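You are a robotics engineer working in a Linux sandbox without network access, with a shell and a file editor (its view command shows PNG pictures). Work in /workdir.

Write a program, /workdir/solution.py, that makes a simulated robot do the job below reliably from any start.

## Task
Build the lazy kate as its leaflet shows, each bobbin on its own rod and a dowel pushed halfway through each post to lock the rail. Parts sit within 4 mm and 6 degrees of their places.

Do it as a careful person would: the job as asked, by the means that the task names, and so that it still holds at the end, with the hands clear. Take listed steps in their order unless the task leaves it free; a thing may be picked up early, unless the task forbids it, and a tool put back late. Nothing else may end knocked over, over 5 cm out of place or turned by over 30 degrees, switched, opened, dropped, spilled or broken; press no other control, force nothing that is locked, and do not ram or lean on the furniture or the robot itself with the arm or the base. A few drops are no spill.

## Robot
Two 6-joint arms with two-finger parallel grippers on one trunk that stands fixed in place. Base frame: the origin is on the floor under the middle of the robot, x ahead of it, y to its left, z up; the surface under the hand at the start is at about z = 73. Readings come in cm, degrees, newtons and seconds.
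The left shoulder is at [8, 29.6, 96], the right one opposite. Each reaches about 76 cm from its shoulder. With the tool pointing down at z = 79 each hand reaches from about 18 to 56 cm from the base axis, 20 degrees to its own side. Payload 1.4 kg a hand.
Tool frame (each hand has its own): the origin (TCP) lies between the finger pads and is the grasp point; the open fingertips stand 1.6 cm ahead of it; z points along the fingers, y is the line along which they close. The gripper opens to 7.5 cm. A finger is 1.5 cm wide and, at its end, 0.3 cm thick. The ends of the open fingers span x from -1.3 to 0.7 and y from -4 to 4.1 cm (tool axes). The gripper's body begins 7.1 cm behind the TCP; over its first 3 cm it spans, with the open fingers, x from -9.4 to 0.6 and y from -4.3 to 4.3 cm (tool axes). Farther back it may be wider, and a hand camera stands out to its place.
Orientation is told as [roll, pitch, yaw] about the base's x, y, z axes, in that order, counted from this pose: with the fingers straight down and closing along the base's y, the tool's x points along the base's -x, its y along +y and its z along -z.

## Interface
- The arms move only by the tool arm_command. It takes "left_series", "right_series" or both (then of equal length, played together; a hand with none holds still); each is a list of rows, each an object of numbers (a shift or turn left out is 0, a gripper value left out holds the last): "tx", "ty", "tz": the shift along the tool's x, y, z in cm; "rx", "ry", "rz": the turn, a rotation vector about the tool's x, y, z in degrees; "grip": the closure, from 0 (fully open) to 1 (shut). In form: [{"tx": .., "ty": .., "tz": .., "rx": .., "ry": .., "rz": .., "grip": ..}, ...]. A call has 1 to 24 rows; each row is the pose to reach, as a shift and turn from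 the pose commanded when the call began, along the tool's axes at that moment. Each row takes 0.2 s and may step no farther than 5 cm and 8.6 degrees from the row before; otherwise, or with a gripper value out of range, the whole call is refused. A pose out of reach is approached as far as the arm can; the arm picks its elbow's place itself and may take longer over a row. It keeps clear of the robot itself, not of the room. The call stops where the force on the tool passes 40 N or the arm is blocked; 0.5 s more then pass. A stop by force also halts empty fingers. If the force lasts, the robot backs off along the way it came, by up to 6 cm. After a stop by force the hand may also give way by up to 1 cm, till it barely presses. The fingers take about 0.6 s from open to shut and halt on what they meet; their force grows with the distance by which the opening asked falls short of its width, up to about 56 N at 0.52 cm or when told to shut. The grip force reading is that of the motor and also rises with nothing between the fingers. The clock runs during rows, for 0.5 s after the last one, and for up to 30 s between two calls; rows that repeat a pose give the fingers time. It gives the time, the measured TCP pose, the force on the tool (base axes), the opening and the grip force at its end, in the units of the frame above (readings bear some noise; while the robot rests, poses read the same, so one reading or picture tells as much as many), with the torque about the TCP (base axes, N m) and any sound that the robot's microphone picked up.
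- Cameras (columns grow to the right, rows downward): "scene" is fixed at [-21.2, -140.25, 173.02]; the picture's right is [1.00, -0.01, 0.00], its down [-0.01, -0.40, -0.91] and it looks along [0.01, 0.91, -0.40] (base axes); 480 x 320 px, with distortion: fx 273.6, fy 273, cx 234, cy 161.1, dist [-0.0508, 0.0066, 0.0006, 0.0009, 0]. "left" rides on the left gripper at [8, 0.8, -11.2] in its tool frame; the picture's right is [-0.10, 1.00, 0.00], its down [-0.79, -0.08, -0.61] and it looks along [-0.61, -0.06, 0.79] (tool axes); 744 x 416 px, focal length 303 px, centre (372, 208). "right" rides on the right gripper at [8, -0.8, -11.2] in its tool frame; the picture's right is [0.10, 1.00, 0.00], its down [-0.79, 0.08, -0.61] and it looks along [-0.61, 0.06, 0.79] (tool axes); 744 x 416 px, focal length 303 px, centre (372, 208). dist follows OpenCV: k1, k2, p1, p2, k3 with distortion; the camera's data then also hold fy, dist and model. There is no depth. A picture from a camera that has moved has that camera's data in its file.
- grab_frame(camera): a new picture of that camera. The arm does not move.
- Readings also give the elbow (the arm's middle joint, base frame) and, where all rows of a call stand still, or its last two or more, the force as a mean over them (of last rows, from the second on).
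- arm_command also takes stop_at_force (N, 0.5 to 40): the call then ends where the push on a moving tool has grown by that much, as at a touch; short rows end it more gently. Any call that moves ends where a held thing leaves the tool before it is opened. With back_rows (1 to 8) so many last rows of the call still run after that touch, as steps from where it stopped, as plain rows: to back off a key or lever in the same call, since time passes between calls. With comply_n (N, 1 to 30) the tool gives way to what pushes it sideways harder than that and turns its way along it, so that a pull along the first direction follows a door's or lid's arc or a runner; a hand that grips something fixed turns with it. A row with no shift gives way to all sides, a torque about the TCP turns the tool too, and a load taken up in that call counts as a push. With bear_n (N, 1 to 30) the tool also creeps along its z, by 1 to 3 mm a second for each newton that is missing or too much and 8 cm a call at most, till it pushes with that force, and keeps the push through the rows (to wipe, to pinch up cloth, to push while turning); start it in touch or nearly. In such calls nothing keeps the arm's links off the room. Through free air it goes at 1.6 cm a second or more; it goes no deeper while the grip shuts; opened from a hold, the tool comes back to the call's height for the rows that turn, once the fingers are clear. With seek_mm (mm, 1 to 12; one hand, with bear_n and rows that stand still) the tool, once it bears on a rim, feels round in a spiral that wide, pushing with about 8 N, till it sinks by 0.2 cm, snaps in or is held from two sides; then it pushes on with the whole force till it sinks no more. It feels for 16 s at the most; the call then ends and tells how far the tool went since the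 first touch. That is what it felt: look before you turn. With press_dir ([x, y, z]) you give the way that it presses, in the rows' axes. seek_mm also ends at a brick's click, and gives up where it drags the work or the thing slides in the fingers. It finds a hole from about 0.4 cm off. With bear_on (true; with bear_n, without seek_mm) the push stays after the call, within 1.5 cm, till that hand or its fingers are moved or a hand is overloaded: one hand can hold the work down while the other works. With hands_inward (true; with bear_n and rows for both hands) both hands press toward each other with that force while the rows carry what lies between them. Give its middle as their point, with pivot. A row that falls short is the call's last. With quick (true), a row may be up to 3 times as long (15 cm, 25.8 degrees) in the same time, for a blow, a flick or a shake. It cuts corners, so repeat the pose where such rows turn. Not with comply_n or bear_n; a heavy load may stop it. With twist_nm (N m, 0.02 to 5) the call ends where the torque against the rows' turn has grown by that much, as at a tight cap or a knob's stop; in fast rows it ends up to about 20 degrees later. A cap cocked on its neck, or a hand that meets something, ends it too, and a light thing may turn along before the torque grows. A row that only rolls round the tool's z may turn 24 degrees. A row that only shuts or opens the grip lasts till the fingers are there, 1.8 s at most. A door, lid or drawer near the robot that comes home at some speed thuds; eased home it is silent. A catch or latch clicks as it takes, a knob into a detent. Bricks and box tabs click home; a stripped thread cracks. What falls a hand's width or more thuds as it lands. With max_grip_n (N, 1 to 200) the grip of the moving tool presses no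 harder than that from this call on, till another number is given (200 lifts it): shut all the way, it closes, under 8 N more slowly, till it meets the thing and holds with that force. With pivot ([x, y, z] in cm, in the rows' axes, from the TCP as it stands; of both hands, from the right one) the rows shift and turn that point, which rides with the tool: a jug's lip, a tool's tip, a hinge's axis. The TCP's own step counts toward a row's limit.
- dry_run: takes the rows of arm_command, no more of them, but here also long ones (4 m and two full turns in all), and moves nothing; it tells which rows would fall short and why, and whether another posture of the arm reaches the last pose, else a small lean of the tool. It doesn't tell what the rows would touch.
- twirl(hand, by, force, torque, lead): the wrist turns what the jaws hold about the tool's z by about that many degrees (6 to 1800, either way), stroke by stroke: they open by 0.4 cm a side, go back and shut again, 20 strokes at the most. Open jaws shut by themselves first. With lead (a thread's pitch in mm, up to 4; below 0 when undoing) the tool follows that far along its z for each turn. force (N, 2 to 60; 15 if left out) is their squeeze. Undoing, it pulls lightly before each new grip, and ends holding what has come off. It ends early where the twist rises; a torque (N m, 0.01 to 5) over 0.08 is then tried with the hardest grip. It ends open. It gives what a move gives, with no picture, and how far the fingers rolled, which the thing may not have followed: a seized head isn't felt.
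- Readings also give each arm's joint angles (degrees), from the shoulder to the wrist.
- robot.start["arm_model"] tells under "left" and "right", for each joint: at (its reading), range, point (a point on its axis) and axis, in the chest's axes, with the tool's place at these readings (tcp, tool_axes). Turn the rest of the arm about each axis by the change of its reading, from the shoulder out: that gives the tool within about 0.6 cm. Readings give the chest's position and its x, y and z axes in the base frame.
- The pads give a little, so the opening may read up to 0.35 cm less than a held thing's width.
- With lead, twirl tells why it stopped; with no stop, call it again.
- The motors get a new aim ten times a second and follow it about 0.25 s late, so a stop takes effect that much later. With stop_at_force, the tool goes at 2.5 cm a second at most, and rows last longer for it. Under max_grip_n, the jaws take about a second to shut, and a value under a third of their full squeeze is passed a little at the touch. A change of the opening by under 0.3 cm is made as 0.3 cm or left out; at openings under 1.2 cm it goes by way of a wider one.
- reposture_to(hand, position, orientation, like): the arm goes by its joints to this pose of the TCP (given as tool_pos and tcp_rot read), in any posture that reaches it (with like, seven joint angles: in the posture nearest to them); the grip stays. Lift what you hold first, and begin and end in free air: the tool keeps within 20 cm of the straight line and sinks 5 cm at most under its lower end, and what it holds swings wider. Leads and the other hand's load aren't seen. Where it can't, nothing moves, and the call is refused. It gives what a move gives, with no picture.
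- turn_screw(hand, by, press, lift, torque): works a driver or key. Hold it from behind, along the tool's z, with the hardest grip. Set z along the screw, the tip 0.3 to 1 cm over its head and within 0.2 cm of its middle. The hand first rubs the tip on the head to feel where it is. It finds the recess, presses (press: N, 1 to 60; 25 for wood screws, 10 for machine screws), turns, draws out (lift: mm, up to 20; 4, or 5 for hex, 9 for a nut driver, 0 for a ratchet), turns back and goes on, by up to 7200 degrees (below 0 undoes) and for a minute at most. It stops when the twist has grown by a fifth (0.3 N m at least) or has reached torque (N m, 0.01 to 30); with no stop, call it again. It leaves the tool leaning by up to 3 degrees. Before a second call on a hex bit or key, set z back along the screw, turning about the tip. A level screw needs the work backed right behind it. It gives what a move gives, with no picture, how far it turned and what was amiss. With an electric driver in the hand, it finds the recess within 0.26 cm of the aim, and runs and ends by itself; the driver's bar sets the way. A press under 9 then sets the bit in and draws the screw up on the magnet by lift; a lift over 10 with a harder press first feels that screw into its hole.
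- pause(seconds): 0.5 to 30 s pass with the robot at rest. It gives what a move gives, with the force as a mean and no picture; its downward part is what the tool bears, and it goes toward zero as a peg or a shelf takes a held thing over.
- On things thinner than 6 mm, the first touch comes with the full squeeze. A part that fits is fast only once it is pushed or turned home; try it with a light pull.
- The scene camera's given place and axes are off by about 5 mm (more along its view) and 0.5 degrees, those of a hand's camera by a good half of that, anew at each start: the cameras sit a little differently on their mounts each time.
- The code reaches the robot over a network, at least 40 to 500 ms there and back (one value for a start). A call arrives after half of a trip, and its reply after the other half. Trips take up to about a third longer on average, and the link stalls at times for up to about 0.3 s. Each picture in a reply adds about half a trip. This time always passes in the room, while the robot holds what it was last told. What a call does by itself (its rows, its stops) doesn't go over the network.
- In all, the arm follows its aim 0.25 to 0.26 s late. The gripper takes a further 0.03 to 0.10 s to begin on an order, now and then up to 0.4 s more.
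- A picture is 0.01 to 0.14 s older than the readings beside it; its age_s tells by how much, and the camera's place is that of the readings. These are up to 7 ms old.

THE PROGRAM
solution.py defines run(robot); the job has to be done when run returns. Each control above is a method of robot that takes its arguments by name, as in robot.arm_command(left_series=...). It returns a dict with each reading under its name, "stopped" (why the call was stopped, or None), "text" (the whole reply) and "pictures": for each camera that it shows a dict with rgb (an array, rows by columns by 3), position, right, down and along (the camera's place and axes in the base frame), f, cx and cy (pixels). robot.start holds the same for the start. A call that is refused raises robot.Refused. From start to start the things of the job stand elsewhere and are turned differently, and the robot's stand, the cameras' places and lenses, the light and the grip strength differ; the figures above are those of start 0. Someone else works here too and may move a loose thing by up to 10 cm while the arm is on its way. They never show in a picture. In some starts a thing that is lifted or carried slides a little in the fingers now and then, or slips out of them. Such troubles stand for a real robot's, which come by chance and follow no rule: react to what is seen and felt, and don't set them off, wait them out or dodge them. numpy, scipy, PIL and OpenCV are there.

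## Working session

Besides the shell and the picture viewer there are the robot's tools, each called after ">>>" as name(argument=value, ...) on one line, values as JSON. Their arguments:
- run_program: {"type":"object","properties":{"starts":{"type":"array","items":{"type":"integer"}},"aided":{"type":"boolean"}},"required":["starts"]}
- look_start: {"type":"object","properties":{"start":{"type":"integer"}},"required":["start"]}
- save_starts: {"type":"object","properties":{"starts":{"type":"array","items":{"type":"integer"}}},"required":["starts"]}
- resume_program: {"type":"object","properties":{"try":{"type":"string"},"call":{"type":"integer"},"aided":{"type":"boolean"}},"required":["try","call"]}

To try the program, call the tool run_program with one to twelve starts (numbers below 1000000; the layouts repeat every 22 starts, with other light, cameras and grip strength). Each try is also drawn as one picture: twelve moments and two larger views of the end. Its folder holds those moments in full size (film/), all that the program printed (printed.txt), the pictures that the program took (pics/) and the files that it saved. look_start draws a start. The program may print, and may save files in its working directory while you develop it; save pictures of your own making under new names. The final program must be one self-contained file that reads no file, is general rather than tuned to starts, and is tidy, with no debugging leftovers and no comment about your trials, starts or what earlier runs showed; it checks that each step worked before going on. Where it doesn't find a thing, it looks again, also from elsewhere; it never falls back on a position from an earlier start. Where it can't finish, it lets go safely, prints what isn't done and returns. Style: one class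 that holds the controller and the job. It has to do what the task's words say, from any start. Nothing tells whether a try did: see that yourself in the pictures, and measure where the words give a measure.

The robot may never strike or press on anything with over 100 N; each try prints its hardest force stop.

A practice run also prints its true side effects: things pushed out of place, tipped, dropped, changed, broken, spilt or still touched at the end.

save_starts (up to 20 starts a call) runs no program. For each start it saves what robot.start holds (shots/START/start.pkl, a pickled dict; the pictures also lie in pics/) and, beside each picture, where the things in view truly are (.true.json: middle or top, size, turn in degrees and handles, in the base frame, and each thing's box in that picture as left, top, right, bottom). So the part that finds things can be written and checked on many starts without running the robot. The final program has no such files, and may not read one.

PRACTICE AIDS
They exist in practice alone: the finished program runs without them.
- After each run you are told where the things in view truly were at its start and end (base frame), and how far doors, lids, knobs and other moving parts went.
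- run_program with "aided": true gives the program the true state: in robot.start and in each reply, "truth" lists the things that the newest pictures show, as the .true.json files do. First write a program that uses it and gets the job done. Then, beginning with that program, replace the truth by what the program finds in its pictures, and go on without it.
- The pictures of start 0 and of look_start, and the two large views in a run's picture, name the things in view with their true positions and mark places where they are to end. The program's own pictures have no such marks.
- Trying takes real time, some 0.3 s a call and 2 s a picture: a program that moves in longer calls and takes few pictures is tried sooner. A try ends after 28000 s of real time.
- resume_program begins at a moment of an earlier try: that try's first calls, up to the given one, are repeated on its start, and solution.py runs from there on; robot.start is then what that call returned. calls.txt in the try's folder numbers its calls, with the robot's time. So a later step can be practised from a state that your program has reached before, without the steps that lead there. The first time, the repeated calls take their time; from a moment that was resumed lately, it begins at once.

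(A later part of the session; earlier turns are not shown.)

```bash
cd /workdir && cat src/h_grasp.py src/i_job.py
```

```text
    # ------------------------------------------------------------ gripping

    def rate_grips(self, arm, part, grips, frame, path, play):
        """Scores of grips, by the part's twins, with the part at a pose and shifted along a path."""
        tools = (frame @ part.twins @ grips.poses[:, None]).reshape(-1, 4, 4)
        gaps = np.minimum(grips.widths + play, FULL_GAP).repeat(len(part.twins))
        stations = [tools, tools @ pose((0, 0, -2.5)), tools @ pose((0, 0, -5))] + [pose(shift) @ tools for shift in path]
        alive, score = np.arange(len(tools)), np.zeros(len(tools))
        slack = np.full(len(tools), 25.0)
        for station in stations:
            joints = joints_for(arm, station[alive])
            slack[alive] = np.minimum(slack[alive], joint_room(arm.linkage, joints))
            score[alive] -= np.abs(joints[:, 4]) / 60 / len(stations)
            alive = alive[slack[alive] > grips.slack]
        for station in stations:
            if len(alive):
                joints = joints_for(arm, station[alive])
                room = self.room_for(arm, joints, gaps[alive], [part])
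                score[alive] += np.minimum(room, 1.5) * 2 / len(stations)
                alive = alive[room > grips.margin]
        if len(alive):
            shut = grips.widths.repeat(len(part.twins))[alive]
            alive = alive[self.room_for(arm, joints_for(arm, tools[alive]), shut, [part]) > grips.margin - 0.1]
        result = np.full(len(tools), -np.inf)
        result[alive] = (score + slack / 12)[alive]
        return result.reshape(len(grips.poses), -1)

    def choices(self, part, leeway):
        """For each arm the grips that it may use on a part: only the present one while the part is held."""
        for arm in self.arms:
            if arm.part is part:
                return [(arm, loosened(grip_table([(inverse(arm.hold), arm.width, 0.0)], -0.15, 1.5), leeway))]
        return [(arm, loosened(part.grips, leeway)) for arm in self.arms]

    def rate_start(self, arm, part, grips):
        if arm.part is part:
            return np.where(np.arange(len(part.twins)) == 0, 0.0, -np.inf)[None]
        path = [] if is_entered(part) else [part.lift * Z]
        scores = self.rate_grips(arm, part, grips, part.frame, path, TAKING_PLAY) + grips.merits[:, None]
        tools = part.frame @ part.twins @ grips.poses[:, None]
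        for failed in part.failures:
            scores -= 0.8 * np.exp(-(np.linalg.norm((tools - failed) * (3, 3, 3, 1), axis=(2, 3)) / 2) ** 2)
        return scores

    def rate_seat(self, arm, part, grips):
        """Scores of grips, by drops and twins, for sliding a part onto its seat."""
        way, top = part.seat[:3, 2], misfit(part).height if is_caught(part) else part.depth + part.hover
        return np.array([self.rate_grips(arm, part, grips, aim_for(part, drop), [way * (top - drop) * share for share in (0.3, 1)],
                                         LEAVING_PLAY) - 0.4 * drop for drop in part.drops])

    def plan_direct(self, part, leeway):
        """The best way to bring a part to its seat in one grip, or None."""
        plans = []
        for arm, grips in self.choices(part, leeway):
            starts, seats = self.rate_start(arm, part, grips), self.rate_seat(arm, part, grips)
            if is_entered(part):
                alike = [nearest_twin(part, part.seat, part.frame @ twin) for twin in part.twins]
                nearer = np.array(part.drops) < max(misfit(part).height - 1.0, part.drops[0] + 0.01)
                total = starts + seats[:, :, alike] + np.where(nearer, 0, -20 if arm.part else -np.inf)[:, None, None]
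                drop, kind, first = np.unravel_index(np.argmax(total), total.shape)
                last = alike[first]
            else:
                total = starts.max(1)[:, None] + seats
                drop, kind, last = np.unravel_index(np.argmax(total), total.shape)
                first = np.argmax(starts[kind])
            plans.append(SimpleNamespace(score=total.max(), arm=arm, grip=part.twins[first] @ grips.poses[kind],
                                         width=grips.widths[kind], twin=part.twins[last] @ inverse(part.twins[first]),
                                         drop=part.drops[drop], stop=None))
        best = max(plans, key=lambda plan: plan.score)
        return best if np.isfinite(best.score) else None

    def free_stops(self, part):
        """Poses in which a part could be set down on the mat, clear of everything."""
        balls, things = shape_balls(part.solids), without(self.scene, [part])
        raised = [body('', BOARD[1:])] + without(things, [self.board, self.table])
        level = [frame for up in part.ups if np.abs(up).max() == 1 for frame in resting_poses(part, up, 30)]
        stops = np.array([shifted(frame, (x, y, 0)) for x in (-15, -9, 0, 10, 16) for y in range(-36, 37, 6) for frame in level])
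        return stops[clearance(place_balls(stops, balls), raised) > 2.5]

    def plan_detour(self, part, leeway, aimless=False):
        """The best way to set a part down so that it can be taken anew, or None; aimless, to set it down anywhere."""
        starts = [(arm, grips, self.rate_start(arm, part, grips)) for arm, grips in self.choices(part, leeway)]
        if not any(np.isfinite(start).any() for _, _, start in starts):
            return None
        stops, anew, plans = self.free_stops(part), loosened(part.grips, leeway), []
        seats = [self.rate_seat(arm, part, anew).max((0, 2)) + anew.merits for arm in self.arms]
        for stop in stops[self.random.permutation(len(stops))[:40]]:
            scores = {arm.side: self.rate_grips(arm, part, anew, stop, [3 * Z], TAKING_PLAY) for arm in self.arms}
            onward = 0.0 if aimless else max((scores[arm.side].max(1) + seat).max() for arm, seat in zip(self.arms, seats))
            for arm, grips, start in starts:
                placing = (self.rate_grips(arm, part, grips, shifted(stop, 0.3 * Z), [3 * Z], LEAVING_PLAY) if arm.part
                           else scores[arm.side])
                total = start.max(1)[:, None] + placing
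                kind, last = np.unravel_index(np.argmax(total), total.shape)
                first = np.argmax(start[kind])
                steady = -3 * (part.round and abs(stop[2, 2]) < 0.5)
                plans.append(SimpleNamespace(score=total.max() + onward + steady, arm=arm, width=grips.widths[kind],
                                             grip=part.twins[first] @ grips.poses[kind],
                                             stop=stop @ part.twins[last] @ inverse(part.twins[first])))
        return max((plan for plan in plans if np.isfinite(plan.score)), key=lambda plan: plan.score, default=None)

    def plan(self, part):
        """How to go on with a part: in one grip if that can be done, and with as much room as can be had."""
        plan = (self.plan_direct(part, 0) or self.plan_direct(part, 0.2) or self.plan_detour(part, 0.1)
                or self.plan_direct(part, 0.45) or self.plan_detour(part, 0.45) or self.plan_detour(part, 0.6, aimless=True))
        if plan is None:
            part.found = any(arm.part is part for arm in self.arms)
            raise RuntimeError(f'no hand can get at the {part.name}')
        return plan

    def still_there(self, part, view):
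        """Checks a part, and the loose ones next to it, against a view. Tells whether all are about where they were.

        A long part that was moved along itself still shows much of its outline, so more of it is asked for.
        """
        before, middle = part.frame, carry(part.frame, part.middle)
        for other in [part] + without(self.parts, [part]):
            near = np.linalg.norm(carry(other.frame, other.middle) - middle) < 12 + other.span / 2
            if other is part or near and other.found and other.loose and other.alarms < 3:
                least = 0.85 - 0.1 * other.alarms if other is part and part.loose and part.span > 20 else 0.0
                if self.sight(other, [view], SHIFTED, least) is False:
                    other.found, other.alarms = False, other.alarms + 1
        return not self.missing and np.linalg.norm(twist_between(before, part.frame, middle)[:3]) < 1.0

    def take(self, part, plan):
        """Grips a part, and lifts it unless it is on its way in. Tells whether that worked."""
        arm, gap, entered = plan.arm, min(plan.width + TAKING_PLAY, FULL_GAP), is_entered(part)

        def short_by(distance):
            return part.frame @ plan.grip @ pose((0, 0, -distance))

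        part.failures.append(short_by(0))
        self.make_way(arm, [short_by(6), short_by(0), shifted(short_by(0), 5 * Z)], gap)
        if gap < arm.gap and self.room_for(arm, arm.joints, gap) < 1:
            self.park(arm)
        self.set_gap(arm, min(gap, arm.gap))
        self.travel(arm, short_by(5.5))
        self.set_gap(arm, gap)
        if not self.still_there(part, self.look(arm)):
            return False
        self.slide(arm, short_by(2.5), 1.0)
        if self.still_there(part, self.look(arm)):
            self.slide(arm, short_by(0), stop_at_force=15)
            miss = carry(inverse(arm.tool), short_by(0)[:3, 3])
            self.note('miss', miss)
            if 0.25 < np.hypot(miss[0], miss[2]) < 1:
                self.slide(arm, short_by(0), stop_at_force=15)
            self.set_gap(arm, 0, part.force)
            if grips_width(arm, plan.width):
                arm.part, arm.width = part, plan.width
                part.failures.pop()
                set_hold(arm, pinched(arm.tool, part.frame, plan.grip), 0.15, 2.0)
                if not entered:
                    self.slide(arm, shifted(arm.tool, part.lift * Z))
                self.check_hold(arm, [self.look(arm)])
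                return True
            self.note('GRIP FAILED', arm.gap, plan.width)
            self.set_gap(arm, gap)
        self.slide(arm, arm.tool @ pose((0, 0, -4)), 0.8)
        return False

    def let_go(self, arm):
        """Opens the fingers a little and draws them back until they are clear."""
        arm.part = None
        self.set_gap(arm, arm.gap + LEAVING_PLAY)
        tools = np.array([arm.tool @ pose((0, 0, -back)) for back in (5.5, 6.5, 7.5)])
        joints = joints_for(arm, tools)
        room = np.minimum(self.room_for(arm, joints, arm.gap), 2.0) - 10 * (joint_room(arm.linkage, joints) < 3)
        self.slide(arm, tools[np.argmax(room)], 0.8)

    def set_down(self, part, plan):
        """Lays the held part on the mat."""
        arm = plan.arm
        self.make_way(arm, [plan.stop @ inverse(arm.hold)], arm.gap)
        self.travel(arm, shifted(plan.stop, 3 * Z) @ inverse(arm.hold))
        self.track_held(arm, [self.look(arm)])
        self.slide(arm, shifted(plan.stop, -0.1 * Z) @ inverse(arm.hold), 0.3, stop_at_force=8)
        self.let_go(arm)
        part.frame = part.rest = shifted(plan.stop, (part.frame - plan.stop)[:3, 3] * (1, 1, 0))
        part.spread, part.loose = LYING, True
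        self.still_there(part, self.look(arm))

    def put_away(self, arm, choosy=True):
        """Frees a hand. A part that does not sit in its host is set down: on a free spot if choosy, else right below."""
        if not is_caught(arm.part):
            plan = self.plan_detour(arm.part, 0.6, aimless=True) if choosy else None
            if plan:
                self.set_down(arm.part, plan)
                return
            if choosy:
                self.park(arm)
            self.slide(arm, shifted(arm.tool, -(lowest(own_balls(arm)) + 1) * Z), stop_at_force=8)
            arm.part.found = False
        self.let_go(arm)

    def check_hold(self, arm, views, jolt=1.0):
        """Tracks the held part. If it lies in the fingers in no way that can be made out, it is put away to be taken anew."""
        part = arm.part
        if not self.track_held(arm, views, jolt):
            self.put_away(arm)
            part.found = False
            raise RuntimeError(f'the {part.name} was lost from sight in the {arm.side} hand')

    def fetch(self, part):
        """Gets a part into a hand in a grip that can seat it. Gives the plan for that."""
        for _ in range(10):
            self.search()
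            plan = self.plan(part)
            self.note('PLAN', part.name, plan.arm.side, round(plan.score, 1), 'grip', plan.grip[:3, 3], 'toolz', (part.frame @ plan.grip)[:3, 2], 'drop', getattr(plan, 'drop', None), 'stop', None if plan.stop is None else plan.stop[:3, 2:].T)
            if plan.arm.part is not part:
                if not self.take(part, plan) or plan.stop is None:
                    continue
            if plan.stop is None:
                return plan
            self.set_down(part, plan)
        raise RuntimeError(f'the {part.name} could not be picked up')

    # ------------------------------------------------------------ joining

    def watch(self, arm, part, tools):
        """Puts the other hand's camera where it sees the joint from the side while this arm goes through some poses."""
        joints, way, mouths = joints_for(arm, np.array(tools)), part.seat[:3, 2], meeting_points(part, part.depth)
        rises = (0.1, 1, 3) if part.hosts[0] is self.base or part.through else (0.3, 2, -2, -4, -6)
        place = self.vantage(self.other(arm), [mouth + way * rise for mouth in mouths for rise in rises], (22, 26, 31, 36),
                             crossing(way, mouths.mean(0) - (tools[0] @ arm.camera)[:3, 3]),
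                             [part] + without(part.hosts, [self.base]), arm_balls(arm, joints, arm.gap + 1).reshape(-1, 4),
                             arm_balls(arm, joints, arm.gap + 1, load_balls(arm)).reshape(-1, 4))
        if place:
            self.travel(place.arm, place.tool)

    def sight_hosts(self, part, views, steady=False):
        """Corrects the poses of a part's hosts. steady tells that nothing has touched them since they were surveyed."""
        off = misfit(part)
        touching = off.height < part.depth + 0.3 and off.aside < 3
        for host in part.hosts:
            if host is self.base:
                self.sight(host, views)
                continue
            if steady:
                fit = self.fit_resting(host, views, host.frame, host.frame, host.doubt + wobble(host.middle, 0.01, 0.05 * host.lean))
                self.note('steady', host.name, round(fit.share, 2), fit.count, twist_between(host.frame, fit.frame, carry(host.frame, host.length * Z)))
                if verdict(host, fit):
                    host.frame = fit.frame
                if verdict(host, fit) is not False:
                    continue
            if touching or host.lean > 1 or self.sight(host, views) is False:
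                self.sight(host, views, wobble(host.middle, 0.05, (2.5, 2.5, 0.5)))

    def survey(self, part):
        """Views a part's hosts from more and more sides, until it is sure where their mouths are."""
        for arm in self.arms:
            if arm.part:
                self.park(arm)
        for host in part.hosts:
            host.doubt = host.spread
        points = [carry(host.frame, share * host.length * Z) for host in part.hosts for share in (0.45, 0.75, 1)]
        views = [self.look(arm) for arm in self.arms]
        while True:
            self.audit(part.hosts, views)
            self.sight_hosts(part, views)
            doubt = mouth_doubt(part)
            self.note('SURVEY', len(views), doubt, self.truth(part.hosts[0]))
            if np.linalg.norm(doubt) < 0.035 or len(views) > 5:
                return
            view = self.view_of(points, (20, 25, 31), crossing(part.seat[:3, 2], doubt), part.hosts)
            if view is None or any(np.linalg.norm((view.frame - other.frame)[:3, 3]) < 3 for other in views):
                return
            views.append(view)

    def observe(self, arm, jolt=1.0, steady=False):
        """Updates the held part and its hosts by both cameras."""
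        views = [self.look(arm), self.look(self.other(arm))]
        self.check_hold(arm, views, jolt)
        self.sight_hosts(arm.part, views, steady)
        self.note('OFF', vars(misfit(arm.part)), self.truth(arm.part), '| host', self.truth(arm.part.hosts[0]), 'doubt', mouth_doubt(arm.part))

    def enter(self, arm, part, aim, stir):
        """Lines the held part up with its hosts and starts it in, circling by stir.

        A host that may stay leaning after a miss has to be surveyed anew, so there is only one attempt.
        """
        way, in_base = -part.seat[:3, 2], part.hosts[0] is self.base
        for attempt in range(3 if part.hosts[0].lean < 1 else 1):
            self.observe(arm, 1.0, not attempt)
            self.approach(arm, aim(part.depth + 1.8), way, stop_at_force=15)
            self.observe(arm, 0.5, not attempt)
            for _ in range(5):
                self.approach(arm, aim(part.depth + 0.55), way, stop_at_force=15)
                self.observe(arm, 0.2, not attempt)
                error = cross(aim(part.depth + 0.55)[:3, 3] - arm.tool[:3, 3], way)
                self.note('ERR', error)
                if np.linalg.norm(error) < 0.12:
                    break
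            self.approach(arm, aim(part.depth), way, 1.0, max(stir, 0.2 * (attempt > 0)), stop_at_force=12)
            self.observe(arm)
            if in_base and not is_entered(part):
                self.bear(arm, way, 9, seek_mm=4)
                self.observe(arm)
            if is_caught(part):
                return
            self.slide(arm, aim(part.depth + part.hover), 0.4, stop_at_force=20)
        raise RuntimeError(f'the {part.name} does not go in')

    def push_home(self, arm, part, aim, drop):
        """Slides the held part on to where it is let go."""
        way = -part.seat[:3, 2]
        for attempt in range(5):
            if attempt % 2 and not drop:
                self.bear(arm, way, 7 + 5 * attempt)
            else:
                self.slide(arm, aim(drop or -0.15), 0.6 if part.depth > 5 else 0.3, 0.2 * (attempt > 1), stop_at_force=12)
            self.observe(arm)
            if not is_caught(part):
                self.slide(arm, aim(part.depth + part.hover), 0.4, stop_at_force=20)
                raise RuntimeError(f'the {part.name} hangs on its way in')
            if misfit(part).height - drop < (1.0 if drop else 0.17 + 0.12 * attempt) or host_lean(part) > 4.5:
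                return

    def push_through(self, arm, part, plan):
        """Slides the held part on through its host. It is straightened first and kept circling, so that it does not jam."""
        seat = aim_for(part, 0)
        for attempt in range(5):
            for height, stir in ((misfit(part).height, 0.0), (plan.drop, 0.12 + 0.03 * attempt)):
                self.slide(arm, seat @ pose(height * Z) @ plan.twin @ inverse(arm.hold), 0.3, stir, stop_at_force=12)
                self.observe(arm)
                if host_lean(part) < 1.5:
                    seat = aim_for(part, 0)
            if abs(misfit(part).height - plan.drop) < (0.5 if plan.drop else 0.11 + 0.02 * attempt) and host_lean(part) < 2:
                return

    def sight_seated(self, part, views):
        """Looks for a part all along its way in, but first where it was let go and on its seat. Gives the best fit."""
        last, way = part.frame, part.seat[:3, 2]
        along = np.outer(np.r_[way, 0, 0, 0], np.r_[way, 0, 0, 0])
        spread = wobble(part.seat[:3, :3] @ part.middle, 0.1, 1.5) + spread_of(0.12, 1) + 0.2 * along
        fits = []
        for frame in (last, aim_for(part, 0)):
            part.frame = frame
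            start = scan_body(views, part, self.scene, carry(frame, part.middle), spread_of(0.25, 2) + 0.8 * along)
            fits.append(self.fit_resting(part, views, frame if start is None else start, frame, spread))
        best = max(fits, key=support_of)
        part.frame = best.frame
        frames = [shifted(best.frame, way * (height - misfit(part).height))
                  for height in np.arange(-2.4 * part.through, part.depth, 0.6)]
        other = max((self.fit_resting(part, views, frame, frame, spread) for frame in frames), key=support_of)
        self.note('seated', part.name, [(round(fit.share, 2), fit.count, round(float(way @ (fit.frame - part.seat)[:3, 3]), 2)) for fit in fits + [other]])
        if support_of(other) > 1.15 * support_of(best) + 3:
            best = other
        part.found = bool(verdict(part, best))
        part.frame = part.rest = best.frame if part.found else last
        part.spread, part.doubt = spread, best.spread
        return best

    def confirm(self, part):
        """Finds out where a part that was let go has come to rest, from more sides if need be. Tells whether it is home.

        A part that has no stop is always measured from the side as well.
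        """
        views, way, shun = [self.look(arm) for arm in self.arms], part.seat[:3, 2], []
        while True:
            sure = is_clear(part, self.sight_seated(part, views)) and way @ part.doubt[:3, :3] @ way < 0.15 ** 2
            measure = part.through and abs(misfit(part).height) < 0.6
            if sure and (shun or not measure) or len(shun) > 3:
                break
            shun += [unit(part.seat[:3, 3] - view.frame[:3, 3]) for view in views]
            merit = broadside(way) if sure else novelty(shun)
            view = self.view_of(extremes(part), (18, 22, 27, 33), merit, [part])
            if view is None:
                break
            views = views * part.found + [view]
        self.sight_hosts(part, views)
        self.note('CONFIRM', part.name, part.found, vars(misfit(part)), self.truth(part), 'axial %.2f' % np.sqrt(way @ part.doubt[:3, :3] @ way))
        return part.found and is_home(part)

    def recheck(self, part):
        """Takes a part that was seated for unseated unless it is seen to be home still."""
        part.seated = False
        if self.confirm(part):
            settle(part)

    def audit(self, parts, views):
        """Makes sure that the seated ones among some parts have not been knocked from their places."""
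        for part in parts:
            if part.seated and is_absent(self.fit_resting(part, views, part.frame, part.rest, part.spread)):
                self.note('AUDIT', part.name)
                self.recheck(part)
                if not part.seated:
                    raise RuntimeError(f'the {part.name} has come out again')

    def join(self, part, plan, stir):
        """Puts the held part on its seat, or as near as this grip allows, and lets go. Tells whether it is home."""
        arm = plan.arm

        def aim(height):
            return aim_for(part, height) @ plan.twin @ inverse(arm.hold)

        top = misfit(part).height if is_caught(part) else part.depth + part.hover
        tools = [aim(height) for height in np.linspace(top, plan.drop, 4)]
        self.make_way(arm, tools, arm.gap + 1)
        if not is_entered(part):
            self.travel(arm, tools[0])
        elif not is_caught(part):
            self.slide(arm, tools[0], 0.4, stop_at_force=20)
        self.watch(arm, part, tools + [tools[-1] @ pose((0, 0, -5))])
        if not is_entered(part):
            self.enter(arm, part, aim, stir)
        if part.through:
            self.push_through(arm, part, plan)
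        else:
            self.push_home(arm, part, aim, plan.drop)
        self.let_go(arm)
        part.loose = False
        if plan.drop and not part.through:
            part.frame = aim_for(part, 0) @ plan.twin
        return self.confirm(part)

    # ------------------------------------------------------------ the job

    def install(self, part):
        """Makes one attempt to bring a part home, from wherever it is now. After many in vain, it is gripped anew."""
        for arm in self.arms:
            if arm.part and (arm.part is not part or part.attempts % 6 == 0):
                self.put_away(arm)
        self.search()
        if not is_entered(part) and part.hosts[0] is not self.base:
            self.survey(part)
        home = is_home(part) and all(arm.part is not part for arm in self.arms)
        if not home and not self.join(part, self.fetch(part), 0.2 * (part.through or part.attempts > 2)):
            raise RuntimeError(f'the {part.name} does not sit right')
        settle(part)
        self.audit(without(self.parts, [part]), [arm.view for arm in self.arms])

    def assemble(self):
        """Fits the parts in the leaflet's order, and goes back to any that has come out again."""
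        while self.unseated:
            part = self.unseated[0]
            part.attempts += 1
            self.note('STEP' if part.attempts == 1 else 'AGAIN', part.name, self.save(part) if part.attempts == 1 else '')
            try:
                self.install(part)
            except RuntimeError as error:
                self.note('TROUBLE', error)
                if part.attempts > 15:
                    raise

    def leave(self):
        """Sets down what is still held and takes both hands away."""
        for attempt in range(4):
            for arm in sorted(self.arms, key=lambda arm: (not arm.part, -arm.tool[2, 3])):
                try:
                    if arm.part:
                        self.put_away(arm, attempt < 2)
                    self.park(arm)
                except RuntimeError as error:
                    print(f'The {arm.side} hand is not clear yet: {error}.')

    def build(self):
        """Follows the leaflet step by step, and then checks the parts that a hand may have brushed since."""
        try:
            if self.unknown:
                self.find_kit()
            self.assemble()
            self.note('STEP', 'inspection', self.save(None))
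            for part in self.parts[-5:-1]:
                self.recheck(part)
                self.assemble()
            print('The lazy kate is built.')
        except RuntimeError as error:
            print(f'Stopped because {error}. Not fitted:', ', '.join(part.name for part in self.unseated))
        finally:
            self.leave()
```

```bash
cd /workdir && cat src/f_ctrl.py src/e_errors.py
```

```text
class LazyKate:
    """The controller and the job. A step that does not work raises RuntimeError and is tried again."""

    def __init__(self, robot):
        self.robot = robot
        self.random = np.random.default_rng(0)
        self.left, self.right = self.arms = [make_arm(robot.start, side) for side in ('left', 'right')]
        for arm in self.arms:
            arm.foot = pose(-np.array(KIT_GUESS))
            locate(arm)
        self.board, self.table, self.leaflet = body('board', BOARD), body('table', TABLE), body('leaflet', LEAFLET)
        self.base = SimpleNamespace(name='base', solids=BASE, colour='pine', middle=1.2 * Z, frame=np.eye(4), rest=np.eye(4),
                                    seat=np.eye(4), spread=IN_FENCE, doubt=IN_FENCE, lean=0.0)
        self.steps = list_steps(self.base)
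        self.parts = [part for step in self.steps for part in step]
        self.unknown = [body('unknown things', [block('room', (0, 0, 8), (70, 150, 18))])]

    @property
    def scene(self):
        return [self.board, self.base, self.table, self.leaflet] + [part for part in self.parts if part.found]

    @property
    def missing(self):
        return [part for part in self.parts if not part.found]

    @property
    def unseated(self):
        return [part for part in self.parts if not part.seated]

    def other(self, arm):
        return self.right if arm is self.left else self.left

    # ------------------------------------------------------------ moving

    def take_in(self, reply):
        for arm in self.arms:
            arm.gap = reply[arm.side + '_finger_gap']
            follow(arm, read_pose(reply, arm.side))

    def command(self, arm, rows, **options):
        """Sends rows to one arm, and checks that what is held still is. Gives the reason of a stop, if any."""
        try:
            reply = self.robot.arm_command(**{arm.side + '_series': rows}, **options)
        except self.robot.Refused as refusal:
            raise RuntimeError(f'a move was refused: {refusal}') from refusal
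        self.take_in(reply)
        self.trace(arm, rows, options, reply)
        for each in self.arms:
            if each.part and not grips_width(each, each.width):
                self.take_in(self.robot.pause(seconds=1.5))
                part, each.width = each.part, each.gap + 0.1
                if each.gap < 0.25:
                    each.part, part.found = None, False
                raise RuntimeError(f'the {part.name} slipped in the {each.side} hand')
        return reply['stopped']

    def play(self, arm, postures, rest=1, **options):
        """Runs through true postures, one a row, or more rows where a step is too long for one."""
        aims = [reading_for(arm, joints) for joints in postures]
        aims += aims[-1:] * rest
        for _ in range(12):
            rows, at = [], arm.read
            while aims and len(rows) < 24:
                twist = twist_between(at, aims[0], at[:3, 3])
                count = int(max(np.linalg.norm(twist[:3]) / 4.5, np.linalg.norm(twist[3:]) / 8)) + 1
                at = aims.pop(0) if count == 1 else twisted(at, twist / count, at[:3, 3])
                step = inverse(arm.read) @ at
                rows.append(dict(zip(('tx', 'ty', 'tz', 'rx', 'ry', 'rz'), np.r_[step[:3, 3], turn_of(step)].tolist())))
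            stopped = self.command(arm, rows, **options)
            if stopped or not aims:
                return stopped
        return 'the way is too long'

    def slide(self, arm, tool, step=0.6, stir=0.0, **options):
        """Moves the tool in a straight line, or circling round that line by stir."""
        start = arm.tool
        twist = twist_between(start, tool, start[:3, 3])
        count = max(int(np.ceil(max(np.linalg.norm(twist[:3]), np.linalg.norm(twist[3:]) / 2.5) / step)), 22 if stir else 1)
        shifts = stirring(count, stir, unit(twist[:3]))
        tools = [shifted(twisted(start, twist * (k + 1) / count, start[:3, 3]), shifts[k]) for k in range(count)]
        return self.play(arm, joints_for(arm, np.array(tools)), **options)

    def approach(self, arm, tool, way, beyond=0.0, stir=0.0, **options):
        """Backs off and comes up to a pose along a way: the joints' friction then leaves the same error each time."""
        marks = [-1.0, -1.5, -1.4, -1.1, -0.85, -0.6, -0.4, -0.2, 0.0]
        shifts = [way * mark for mark in marks]
        if stir:
            shifts += [way * 0.2, *(np.linspace(0.4, beyond - 0.15, 30)[:, None] * way + stirring(30, stir, way)), way * beyond]
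        else:
            shifts += [way * mark for mark in np.linspace(0, beyond, int(beyond / 0.2) + 1)[1:]]
        return self.play(arm, joints_for(arm, np.array([shifted(tool, shift) for shift in shifts])), rest=0, **options)

    def bear(self, arm, way, force, **options):
        """Pushes along a way with a force."""
        return self.command(arm, [{}] * 6, bear_n=force, press_dir=(way @ arm.tool[:3, :3]).tolist(), **options)

    def set_gap(self, arm, gap, force=200):
        if abs(gap - arm.gap) > 0.2:
            self.command(arm, [{'grip': float(np.clip(1 - gap / FULL_GAP, 0, 1))}], max_grip_n=force)

    def room_for(self, arm, joints, gap, skip=(), load=None):
        """For each posture, the clearance of an arm, and of a load, from the things and from postures that proved barred."""
        things = without(self.scene, [*skip, arm.part]) + self.unknown + [body('trunk', TRUNK, arm.foot)]
        barred = [np.linalg.norm((joints - posture) * JOINT_LEVERS, axis=-1) - 2 for posture in arm.barred]
        return np.min([clearance(arm_balls(arm, joints, gap, load), things)] + barred, 0)

    def waypoints(self, arm, ends, count):
        """Postures that may lead from one to another: backed off, raised, and a number at random between the two."""
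        tools = tool_at(arm, ends)
        lifts = np.array([(0, -a, -b, a + b - c, 0, 0) for a, b, c in ((8, 0, 0), (18, 0, 8), (30, -8, 15))])
        raised = ends[:, None] + lifts
        near = [shifted(tool @ pose((0, 0, -back)), rise * Z) for tool in tools for back in (0, 4, 9) for rise in (0, 4, 8, 14)]
        joints = np.vstack([*raised, raised.mean(0), joints_for(arm, np.array(near))])
        if count:
            between = tool_at(arm, ends[0] + self.random.uniform(-0.1, 1.1, (count, 1)) * (ends[1] - ends[0]))
            between[:, :3, 3] += self.random.uniform((-14, -8, 0), (8, 8, 18), (count, 3))
            joints = np.vstack([joints, joints_for(arm, between)]) + self.random.normal(0, 5, (len(joints) + count, 6))
        return joints[(joint_room(arm.linkage, joints) > 5) & (tool_at(arm, joints)[:, 2, 3] < 42)]

    def find_route(self, arm, goal):
        """Postures on a free way to a goal, or None. Passing near things or low between the loose parts counts as a risk."""
        load, ends, others = load_balls(arm), np.array([arm.joints, goal]), own_balls(self.other(arm))

        def measure(joints):
            balls = arm_balls(arm, joints, arm.gap, load)
            room = np.minimum(self.room_for(arm, joints, arm.gap, load=load), ball_clearance(balls, others) - 2.5)
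            return room, lowest(balls), tool_at(arm, joints)[:, :3, 3]

        end_room, end_height, end_places = measure(ends)

        def risk(joints):
            room, height, places = measure(joints)
            away = places[:, None] - end_places
            gained = (room[:, None] - end_room + 0.3) / (0.2 * np.linalg.norm(away, axis=-1) + 0.01)
            leeway = np.maximum(gained.max(1), (room - 1) / 1.5)
            climb = (end_height - 4 + 0.8 * np.linalg.norm(away[..., :2], axis=-1)).min(1)
            low = height < np.minimum(climb, LOOSE_HEIGHT)
            return np.where(leeway > 0.1, 80 * np.maximum(1 - leeway, 0) ** 2 + 50 * low, np.inf)

        nodes, known, path = ends, {}, None
        for count, bearable in ((0, 12), (30, 30), (60, 60), (120, np.inf)):
            nodes = np.vstack([nodes, self.waypoints(arm, ends, count)])
            risks = risk(nodes)
            nodes, risks = nodes[np.isfinite(risks)], risks[np.isfinite(risks)]
            path, worst = cheapest_path(nodes, risks, risk, known)
            if worst < bearable:
                break
        self.note('route', arm.side, count, round(worst, 1), path and len(path))
        return nodes[path] if path else None

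    def paced(self, arm, route):
        """A route as postures one row apart, which lie closer together where it is tight."""
        postures = []
        for start, end in zip(route, route[1:]):
            fine = np.linspace(start, end, int(np.linalg.norm((end - start) * JOINT_LEVERS) / 0.5) + 2)
            tools = tool_at(arm, fine)
            room = self.room_for(arm, fine[::4], arm.gap, load=load_balls(arm)).repeat(4)[:len(fine) - 1]
            shifts = np.linalg.norm(np.diff(tools[:, :3, 3], axis=0), axis=1)
            turns = np.degrees(np.linalg.norm(np.diff(tools[:, :3, :3], axis=0), axis=(1, 2)) / np.sqrt(2))
            rows = np.r_[0, np.cumsum(np.maximum(shifts, turns / 1.8) / np.clip(0.8 + 0.55 * room, 1.0, 3.6))]
            marks = np.linspace(0, rows[-1], int(rows[-1]) + 2)[1:]
            postures += [start + (end - start) * share for share in np.interp(marks, rows, np.linspace(0, 1, len(rows)))]
        return postures

    def travel(self, arm, tool, may_park=True):
        """Takes the tool to a pose by a free way, if need be after parking the other arm."""
        goal = joints_for(arm, tool)
        if np.abs(goal - arm.joints).max() < 0.2:
            return
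        route = self.find_route(arm, goal)
        if route is None and may_park and not self.other(arm).part:
            self.park(self.other(arm))
            route = self.find_route(arm, goal)
        if route is None:
            raise RuntimeError(f'there is no free way for the {arm.side} arm')
        postures = self.paced(arm, route)
        stopped = self.play(arm, postures, rest=2)
        if stopped or np.linalg.norm(arm.tool[:3, 3] - tool[:3, 3]) > 2.5:
            reached = np.argmin(np.linalg.norm((postures - arm.joints) * JOINT_LEVERS, axis=1))
            arm.barred.append(postures[min(reached + 2, len(postures) - 1)])
            raise RuntimeError(f'the {arm.side} arm did not arrive: {stopped}')

    def park(self, arm):
        side = 1 if arm is self.left else -1
        home = arm.foot @ pose((28, 34 * side, 102), tool_axes(15, -10 * side))
        if np.linalg.norm(arm.tool[:3, 3] - home[:3, 3]) > 2:
            self.travel(arm, home, may_park=False)

    def make_way(self, arm, tools, gap):
        """Parks the other arm if it stands near some poses of this one."""
        balls = arm_balls(arm, joints_for(arm, np.array(tools)), gap, load_balls(arm))
        if ball_clearance(balls, own_balls(self.other(arm))).min() < 5:
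            self.park(self.other(arm))

# ---------------------------------------------------------------- where an arm truly is

# An arm's errors, six numbers each: its foot's pose, joint offsets, flex, backlash, passing joint errors,
# the tool's pose on the wrist, and the pose of the held part in the fingers.
FOOT, JOINT_TERMS, PASSING, BEND, HOLD = slice(0, 6), slice(6, 30), slice(24, 30), slice(30, 36), slice(36, 42)
ERROR_SPREAD = np.array([[3, 3, 2, 1.2, 1.2, 3], [2.5] * 6, [0.01, 0.15, 0.2, 0.5, 0.5, 0.3], [0.1] * 6,
                         [0.08, 0.08, 0.1, 0.15, 0.15, 0.15], [0.25, 0.25, 0.25, 0.4, 0.4, 0.4], [0.01] * 6]).ravel()
USUAL_TERMS = np.array([[0] * 6, [0, 0.12, 0.15, 0.6, 0.6, 0], [-0.1] * 6, [0] * 6], float)
PICTURE_NOISE = spread_of(0.02, 0.05)


def read_pose(reply, side):
    axes = Rotation.from_euler('xyz', reply[side + '_tcp_rot'], degrees=True).as_matrix()
    return pose(reply[side + '_tool_pos'], axes @ TOOL_DOWN)


def make_arm(start, side):
    linkage = make_linkage(start['arm_model'][side], np.array(start['chest position']))
    read = read_pose(start, side)
    camera = inverse(read) @ make_view(start['pictures'][side]).frame
    arm = SimpleNamespace(side=side, linkage=linkage, read=read, read_joints=backward(linkage, read),
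                          read_camera=camera, camera=camera, gap=start[side + '_finger_gap'], sense=np.zeros(6),
                          foot=np.eye(4), terms=USUAL_TERMS.copy(), bend=np.eye(4), hold=np.eye(4), part=None,
                          width=0.0, spread=np.diag(ERROR_SPREAD ** 2), barred=[], view=None)
    locate(arm)
    return arm


def error_factors(arm, joints):
    """What each of the joint terms is multiplied by in a posture."""
    return np.array([np.ones(6), sag_torques(*forward(arm.linkage, joints)[1:]), arm.sense, np.ones(6)])


def locate(arm):
    """Works out the true joints and tool pose from the readings, and carries the held part along."""
    arm.joints = arm.read_joints + (arm.terms * error_factors(arm, arm.read_joints)).sum(0)
    arm.tool = tool_at(arm, arm.joints)
    if arm.part:
        arm.part.frame = arm.tool @ arm.hold


def tool_at(arm, joints):
    return arm.foot @ forward(arm.linkage, joints)[0] @ arm.bend


def joints_for(arm, tools):
    return backward(arm.linkage, inverse(arm.foot) @ tools @ inverse(arm.bend))


def reading_for(arm, joints):
    """The pose that the tool would read in a true posture."""
    guess = joints - arm.joints + arm.read_joints
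    return forward(arm.linkage, joints - (arm.terms * error_factors(arm, guess)).sum(0))[0]


def follow(arm, read):
    """Takes in a new reading. The farther the arm went, the less is left of its passing errors."""
    joints = backward(arm.linkage, read)
    step = joints - arm.read_joints
    arm.read, arm.read_joints, arm.sense = read, joints, np.clip(arm.sense + step / 0.2, -1, 1)
    keep = np.ones(len(ERROR_SPREAD))
    keep[PASSING] = np.exp(-np.abs(step).sum() / 60 - np.minimum(np.abs(step), 1) / 8)
    arm.terms[3] *= keep[PASSING]
    arm.spread = arm.spread * np.outer(keep, keep) + np.diag((1 - keep ** 2) * ERROR_SPREAD ** 2)
    locate(arm)


def error_slopes(arm, centre, of_arm=1.0, of_hold=0.0):
    """The twist about a point that each error gives the tool (of_arm) and a part within the fingers (of_hold)."""
    def screws(points, axes):
        return np.hstack([np.radians(cross(axes, centre - points)), axes]).T

    def free(frame):
        return np.hstack([np.vstack([frame[:3, :3], np.zeros((3, 3))]), screws(frame[:3, 3], frame[:3, :3].T)])

    points, axes = forward(arm.linkage, arm.joints)[1:]
    joints = screws(carry(arm.foot, points), axes @ arm.foot[:3, :3].T)
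    own = np.hstack([free(np.eye(4)), *[joints * factor for factor in error_factors(arm, arm.read_joints)],
                     free(arm.tool)])
    return np.hstack([of_arm * own, of_hold * free(arm.tool)])


def absorb(arm, slopes, twist, prior, posterior, trust=0.15):
    """Kalman update of an arm's errors by a fit that went from a prior to a posterior spread and found a twist."""
    seen = trust * (np.linalg.inv(posterior) - np.linalg.inv(prior))
    soften = np.linalg.inv(np.eye(6) + seen @ PICTURE_NOISE)
    seen, pull = soften @ seen, trust * soften @ np.linalg.solve(posterior, twist)
    gain = arm.spread @ slopes.T @ np.linalg.inv(np.eye(6) + seen @ slopes @ arm.spread @ slopes.T)
    step = gain @ pull
    spread = arm.spread - gain @ seen @ slopes @ arm.spread
    arm.spread = (spread + spread.T) / 2
    arm.terms += step[JOINT_TERMS].reshape(4, 6)
    arm.foot = twisted(arm.foot, step[FOOT], np.zeros(3))
    arm.bend = arm.bend @ twisted(np.eye(4), step[BEND], np.zeros(3))
    arm.hold = twisted(arm.hold, step[HOLD], np.zeros(3))
    locate(arm)


def hold_spread(shift, angle):
    """How a part may move between the pads, which nearly fix it in three ways of the six."""
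    return spread_of((shift, 0.04, shift), (1.0, angle, 1.0))


def set_hold(arm, frame, shift, angle):
    """Takes the held part to lie at a pose, give or take a shift and an angle."""
    arm.hold, arm.part.frame = inverse(arm.tool) @ frame, frame
    arm.spread[HOLD], arm.spread[:, HOLD] = 0, 0
    arm.spread[HOLD, HOLD] = hold_spread(shift, angle)


def grips_width(arm, width):
    """Whether the fingers' gap fits a thing of that width."""
    return width - 0.5 < arm.gap < width + 0.35


def load_balls(arm):
    """Balls that fill the held part, in the tool's frame. None for an empty hand."""
    return place_balls(arm.hold, shape_balls(arm.part.solids)) if arm.part else None


def arm_balls(arm, joints, gap, load=None):
    """Balls that cover an arm, and a load, in each of some true postures."""
    tools, points, _ = forward(arm.linkage, joints)
    tools = arm.foot @ tools @ arm.bend
    groups = [place_balls(tools, hand_balls(gap)), link_balls(carry(arm.foot, points))]
    return np.concatenate(groups if load is None else groups + [place_balls(tools, load)], -2)


def own_balls(arm):
    return arm_balls(arm, arm.joints, arm.gap, load_balls(arm))
```

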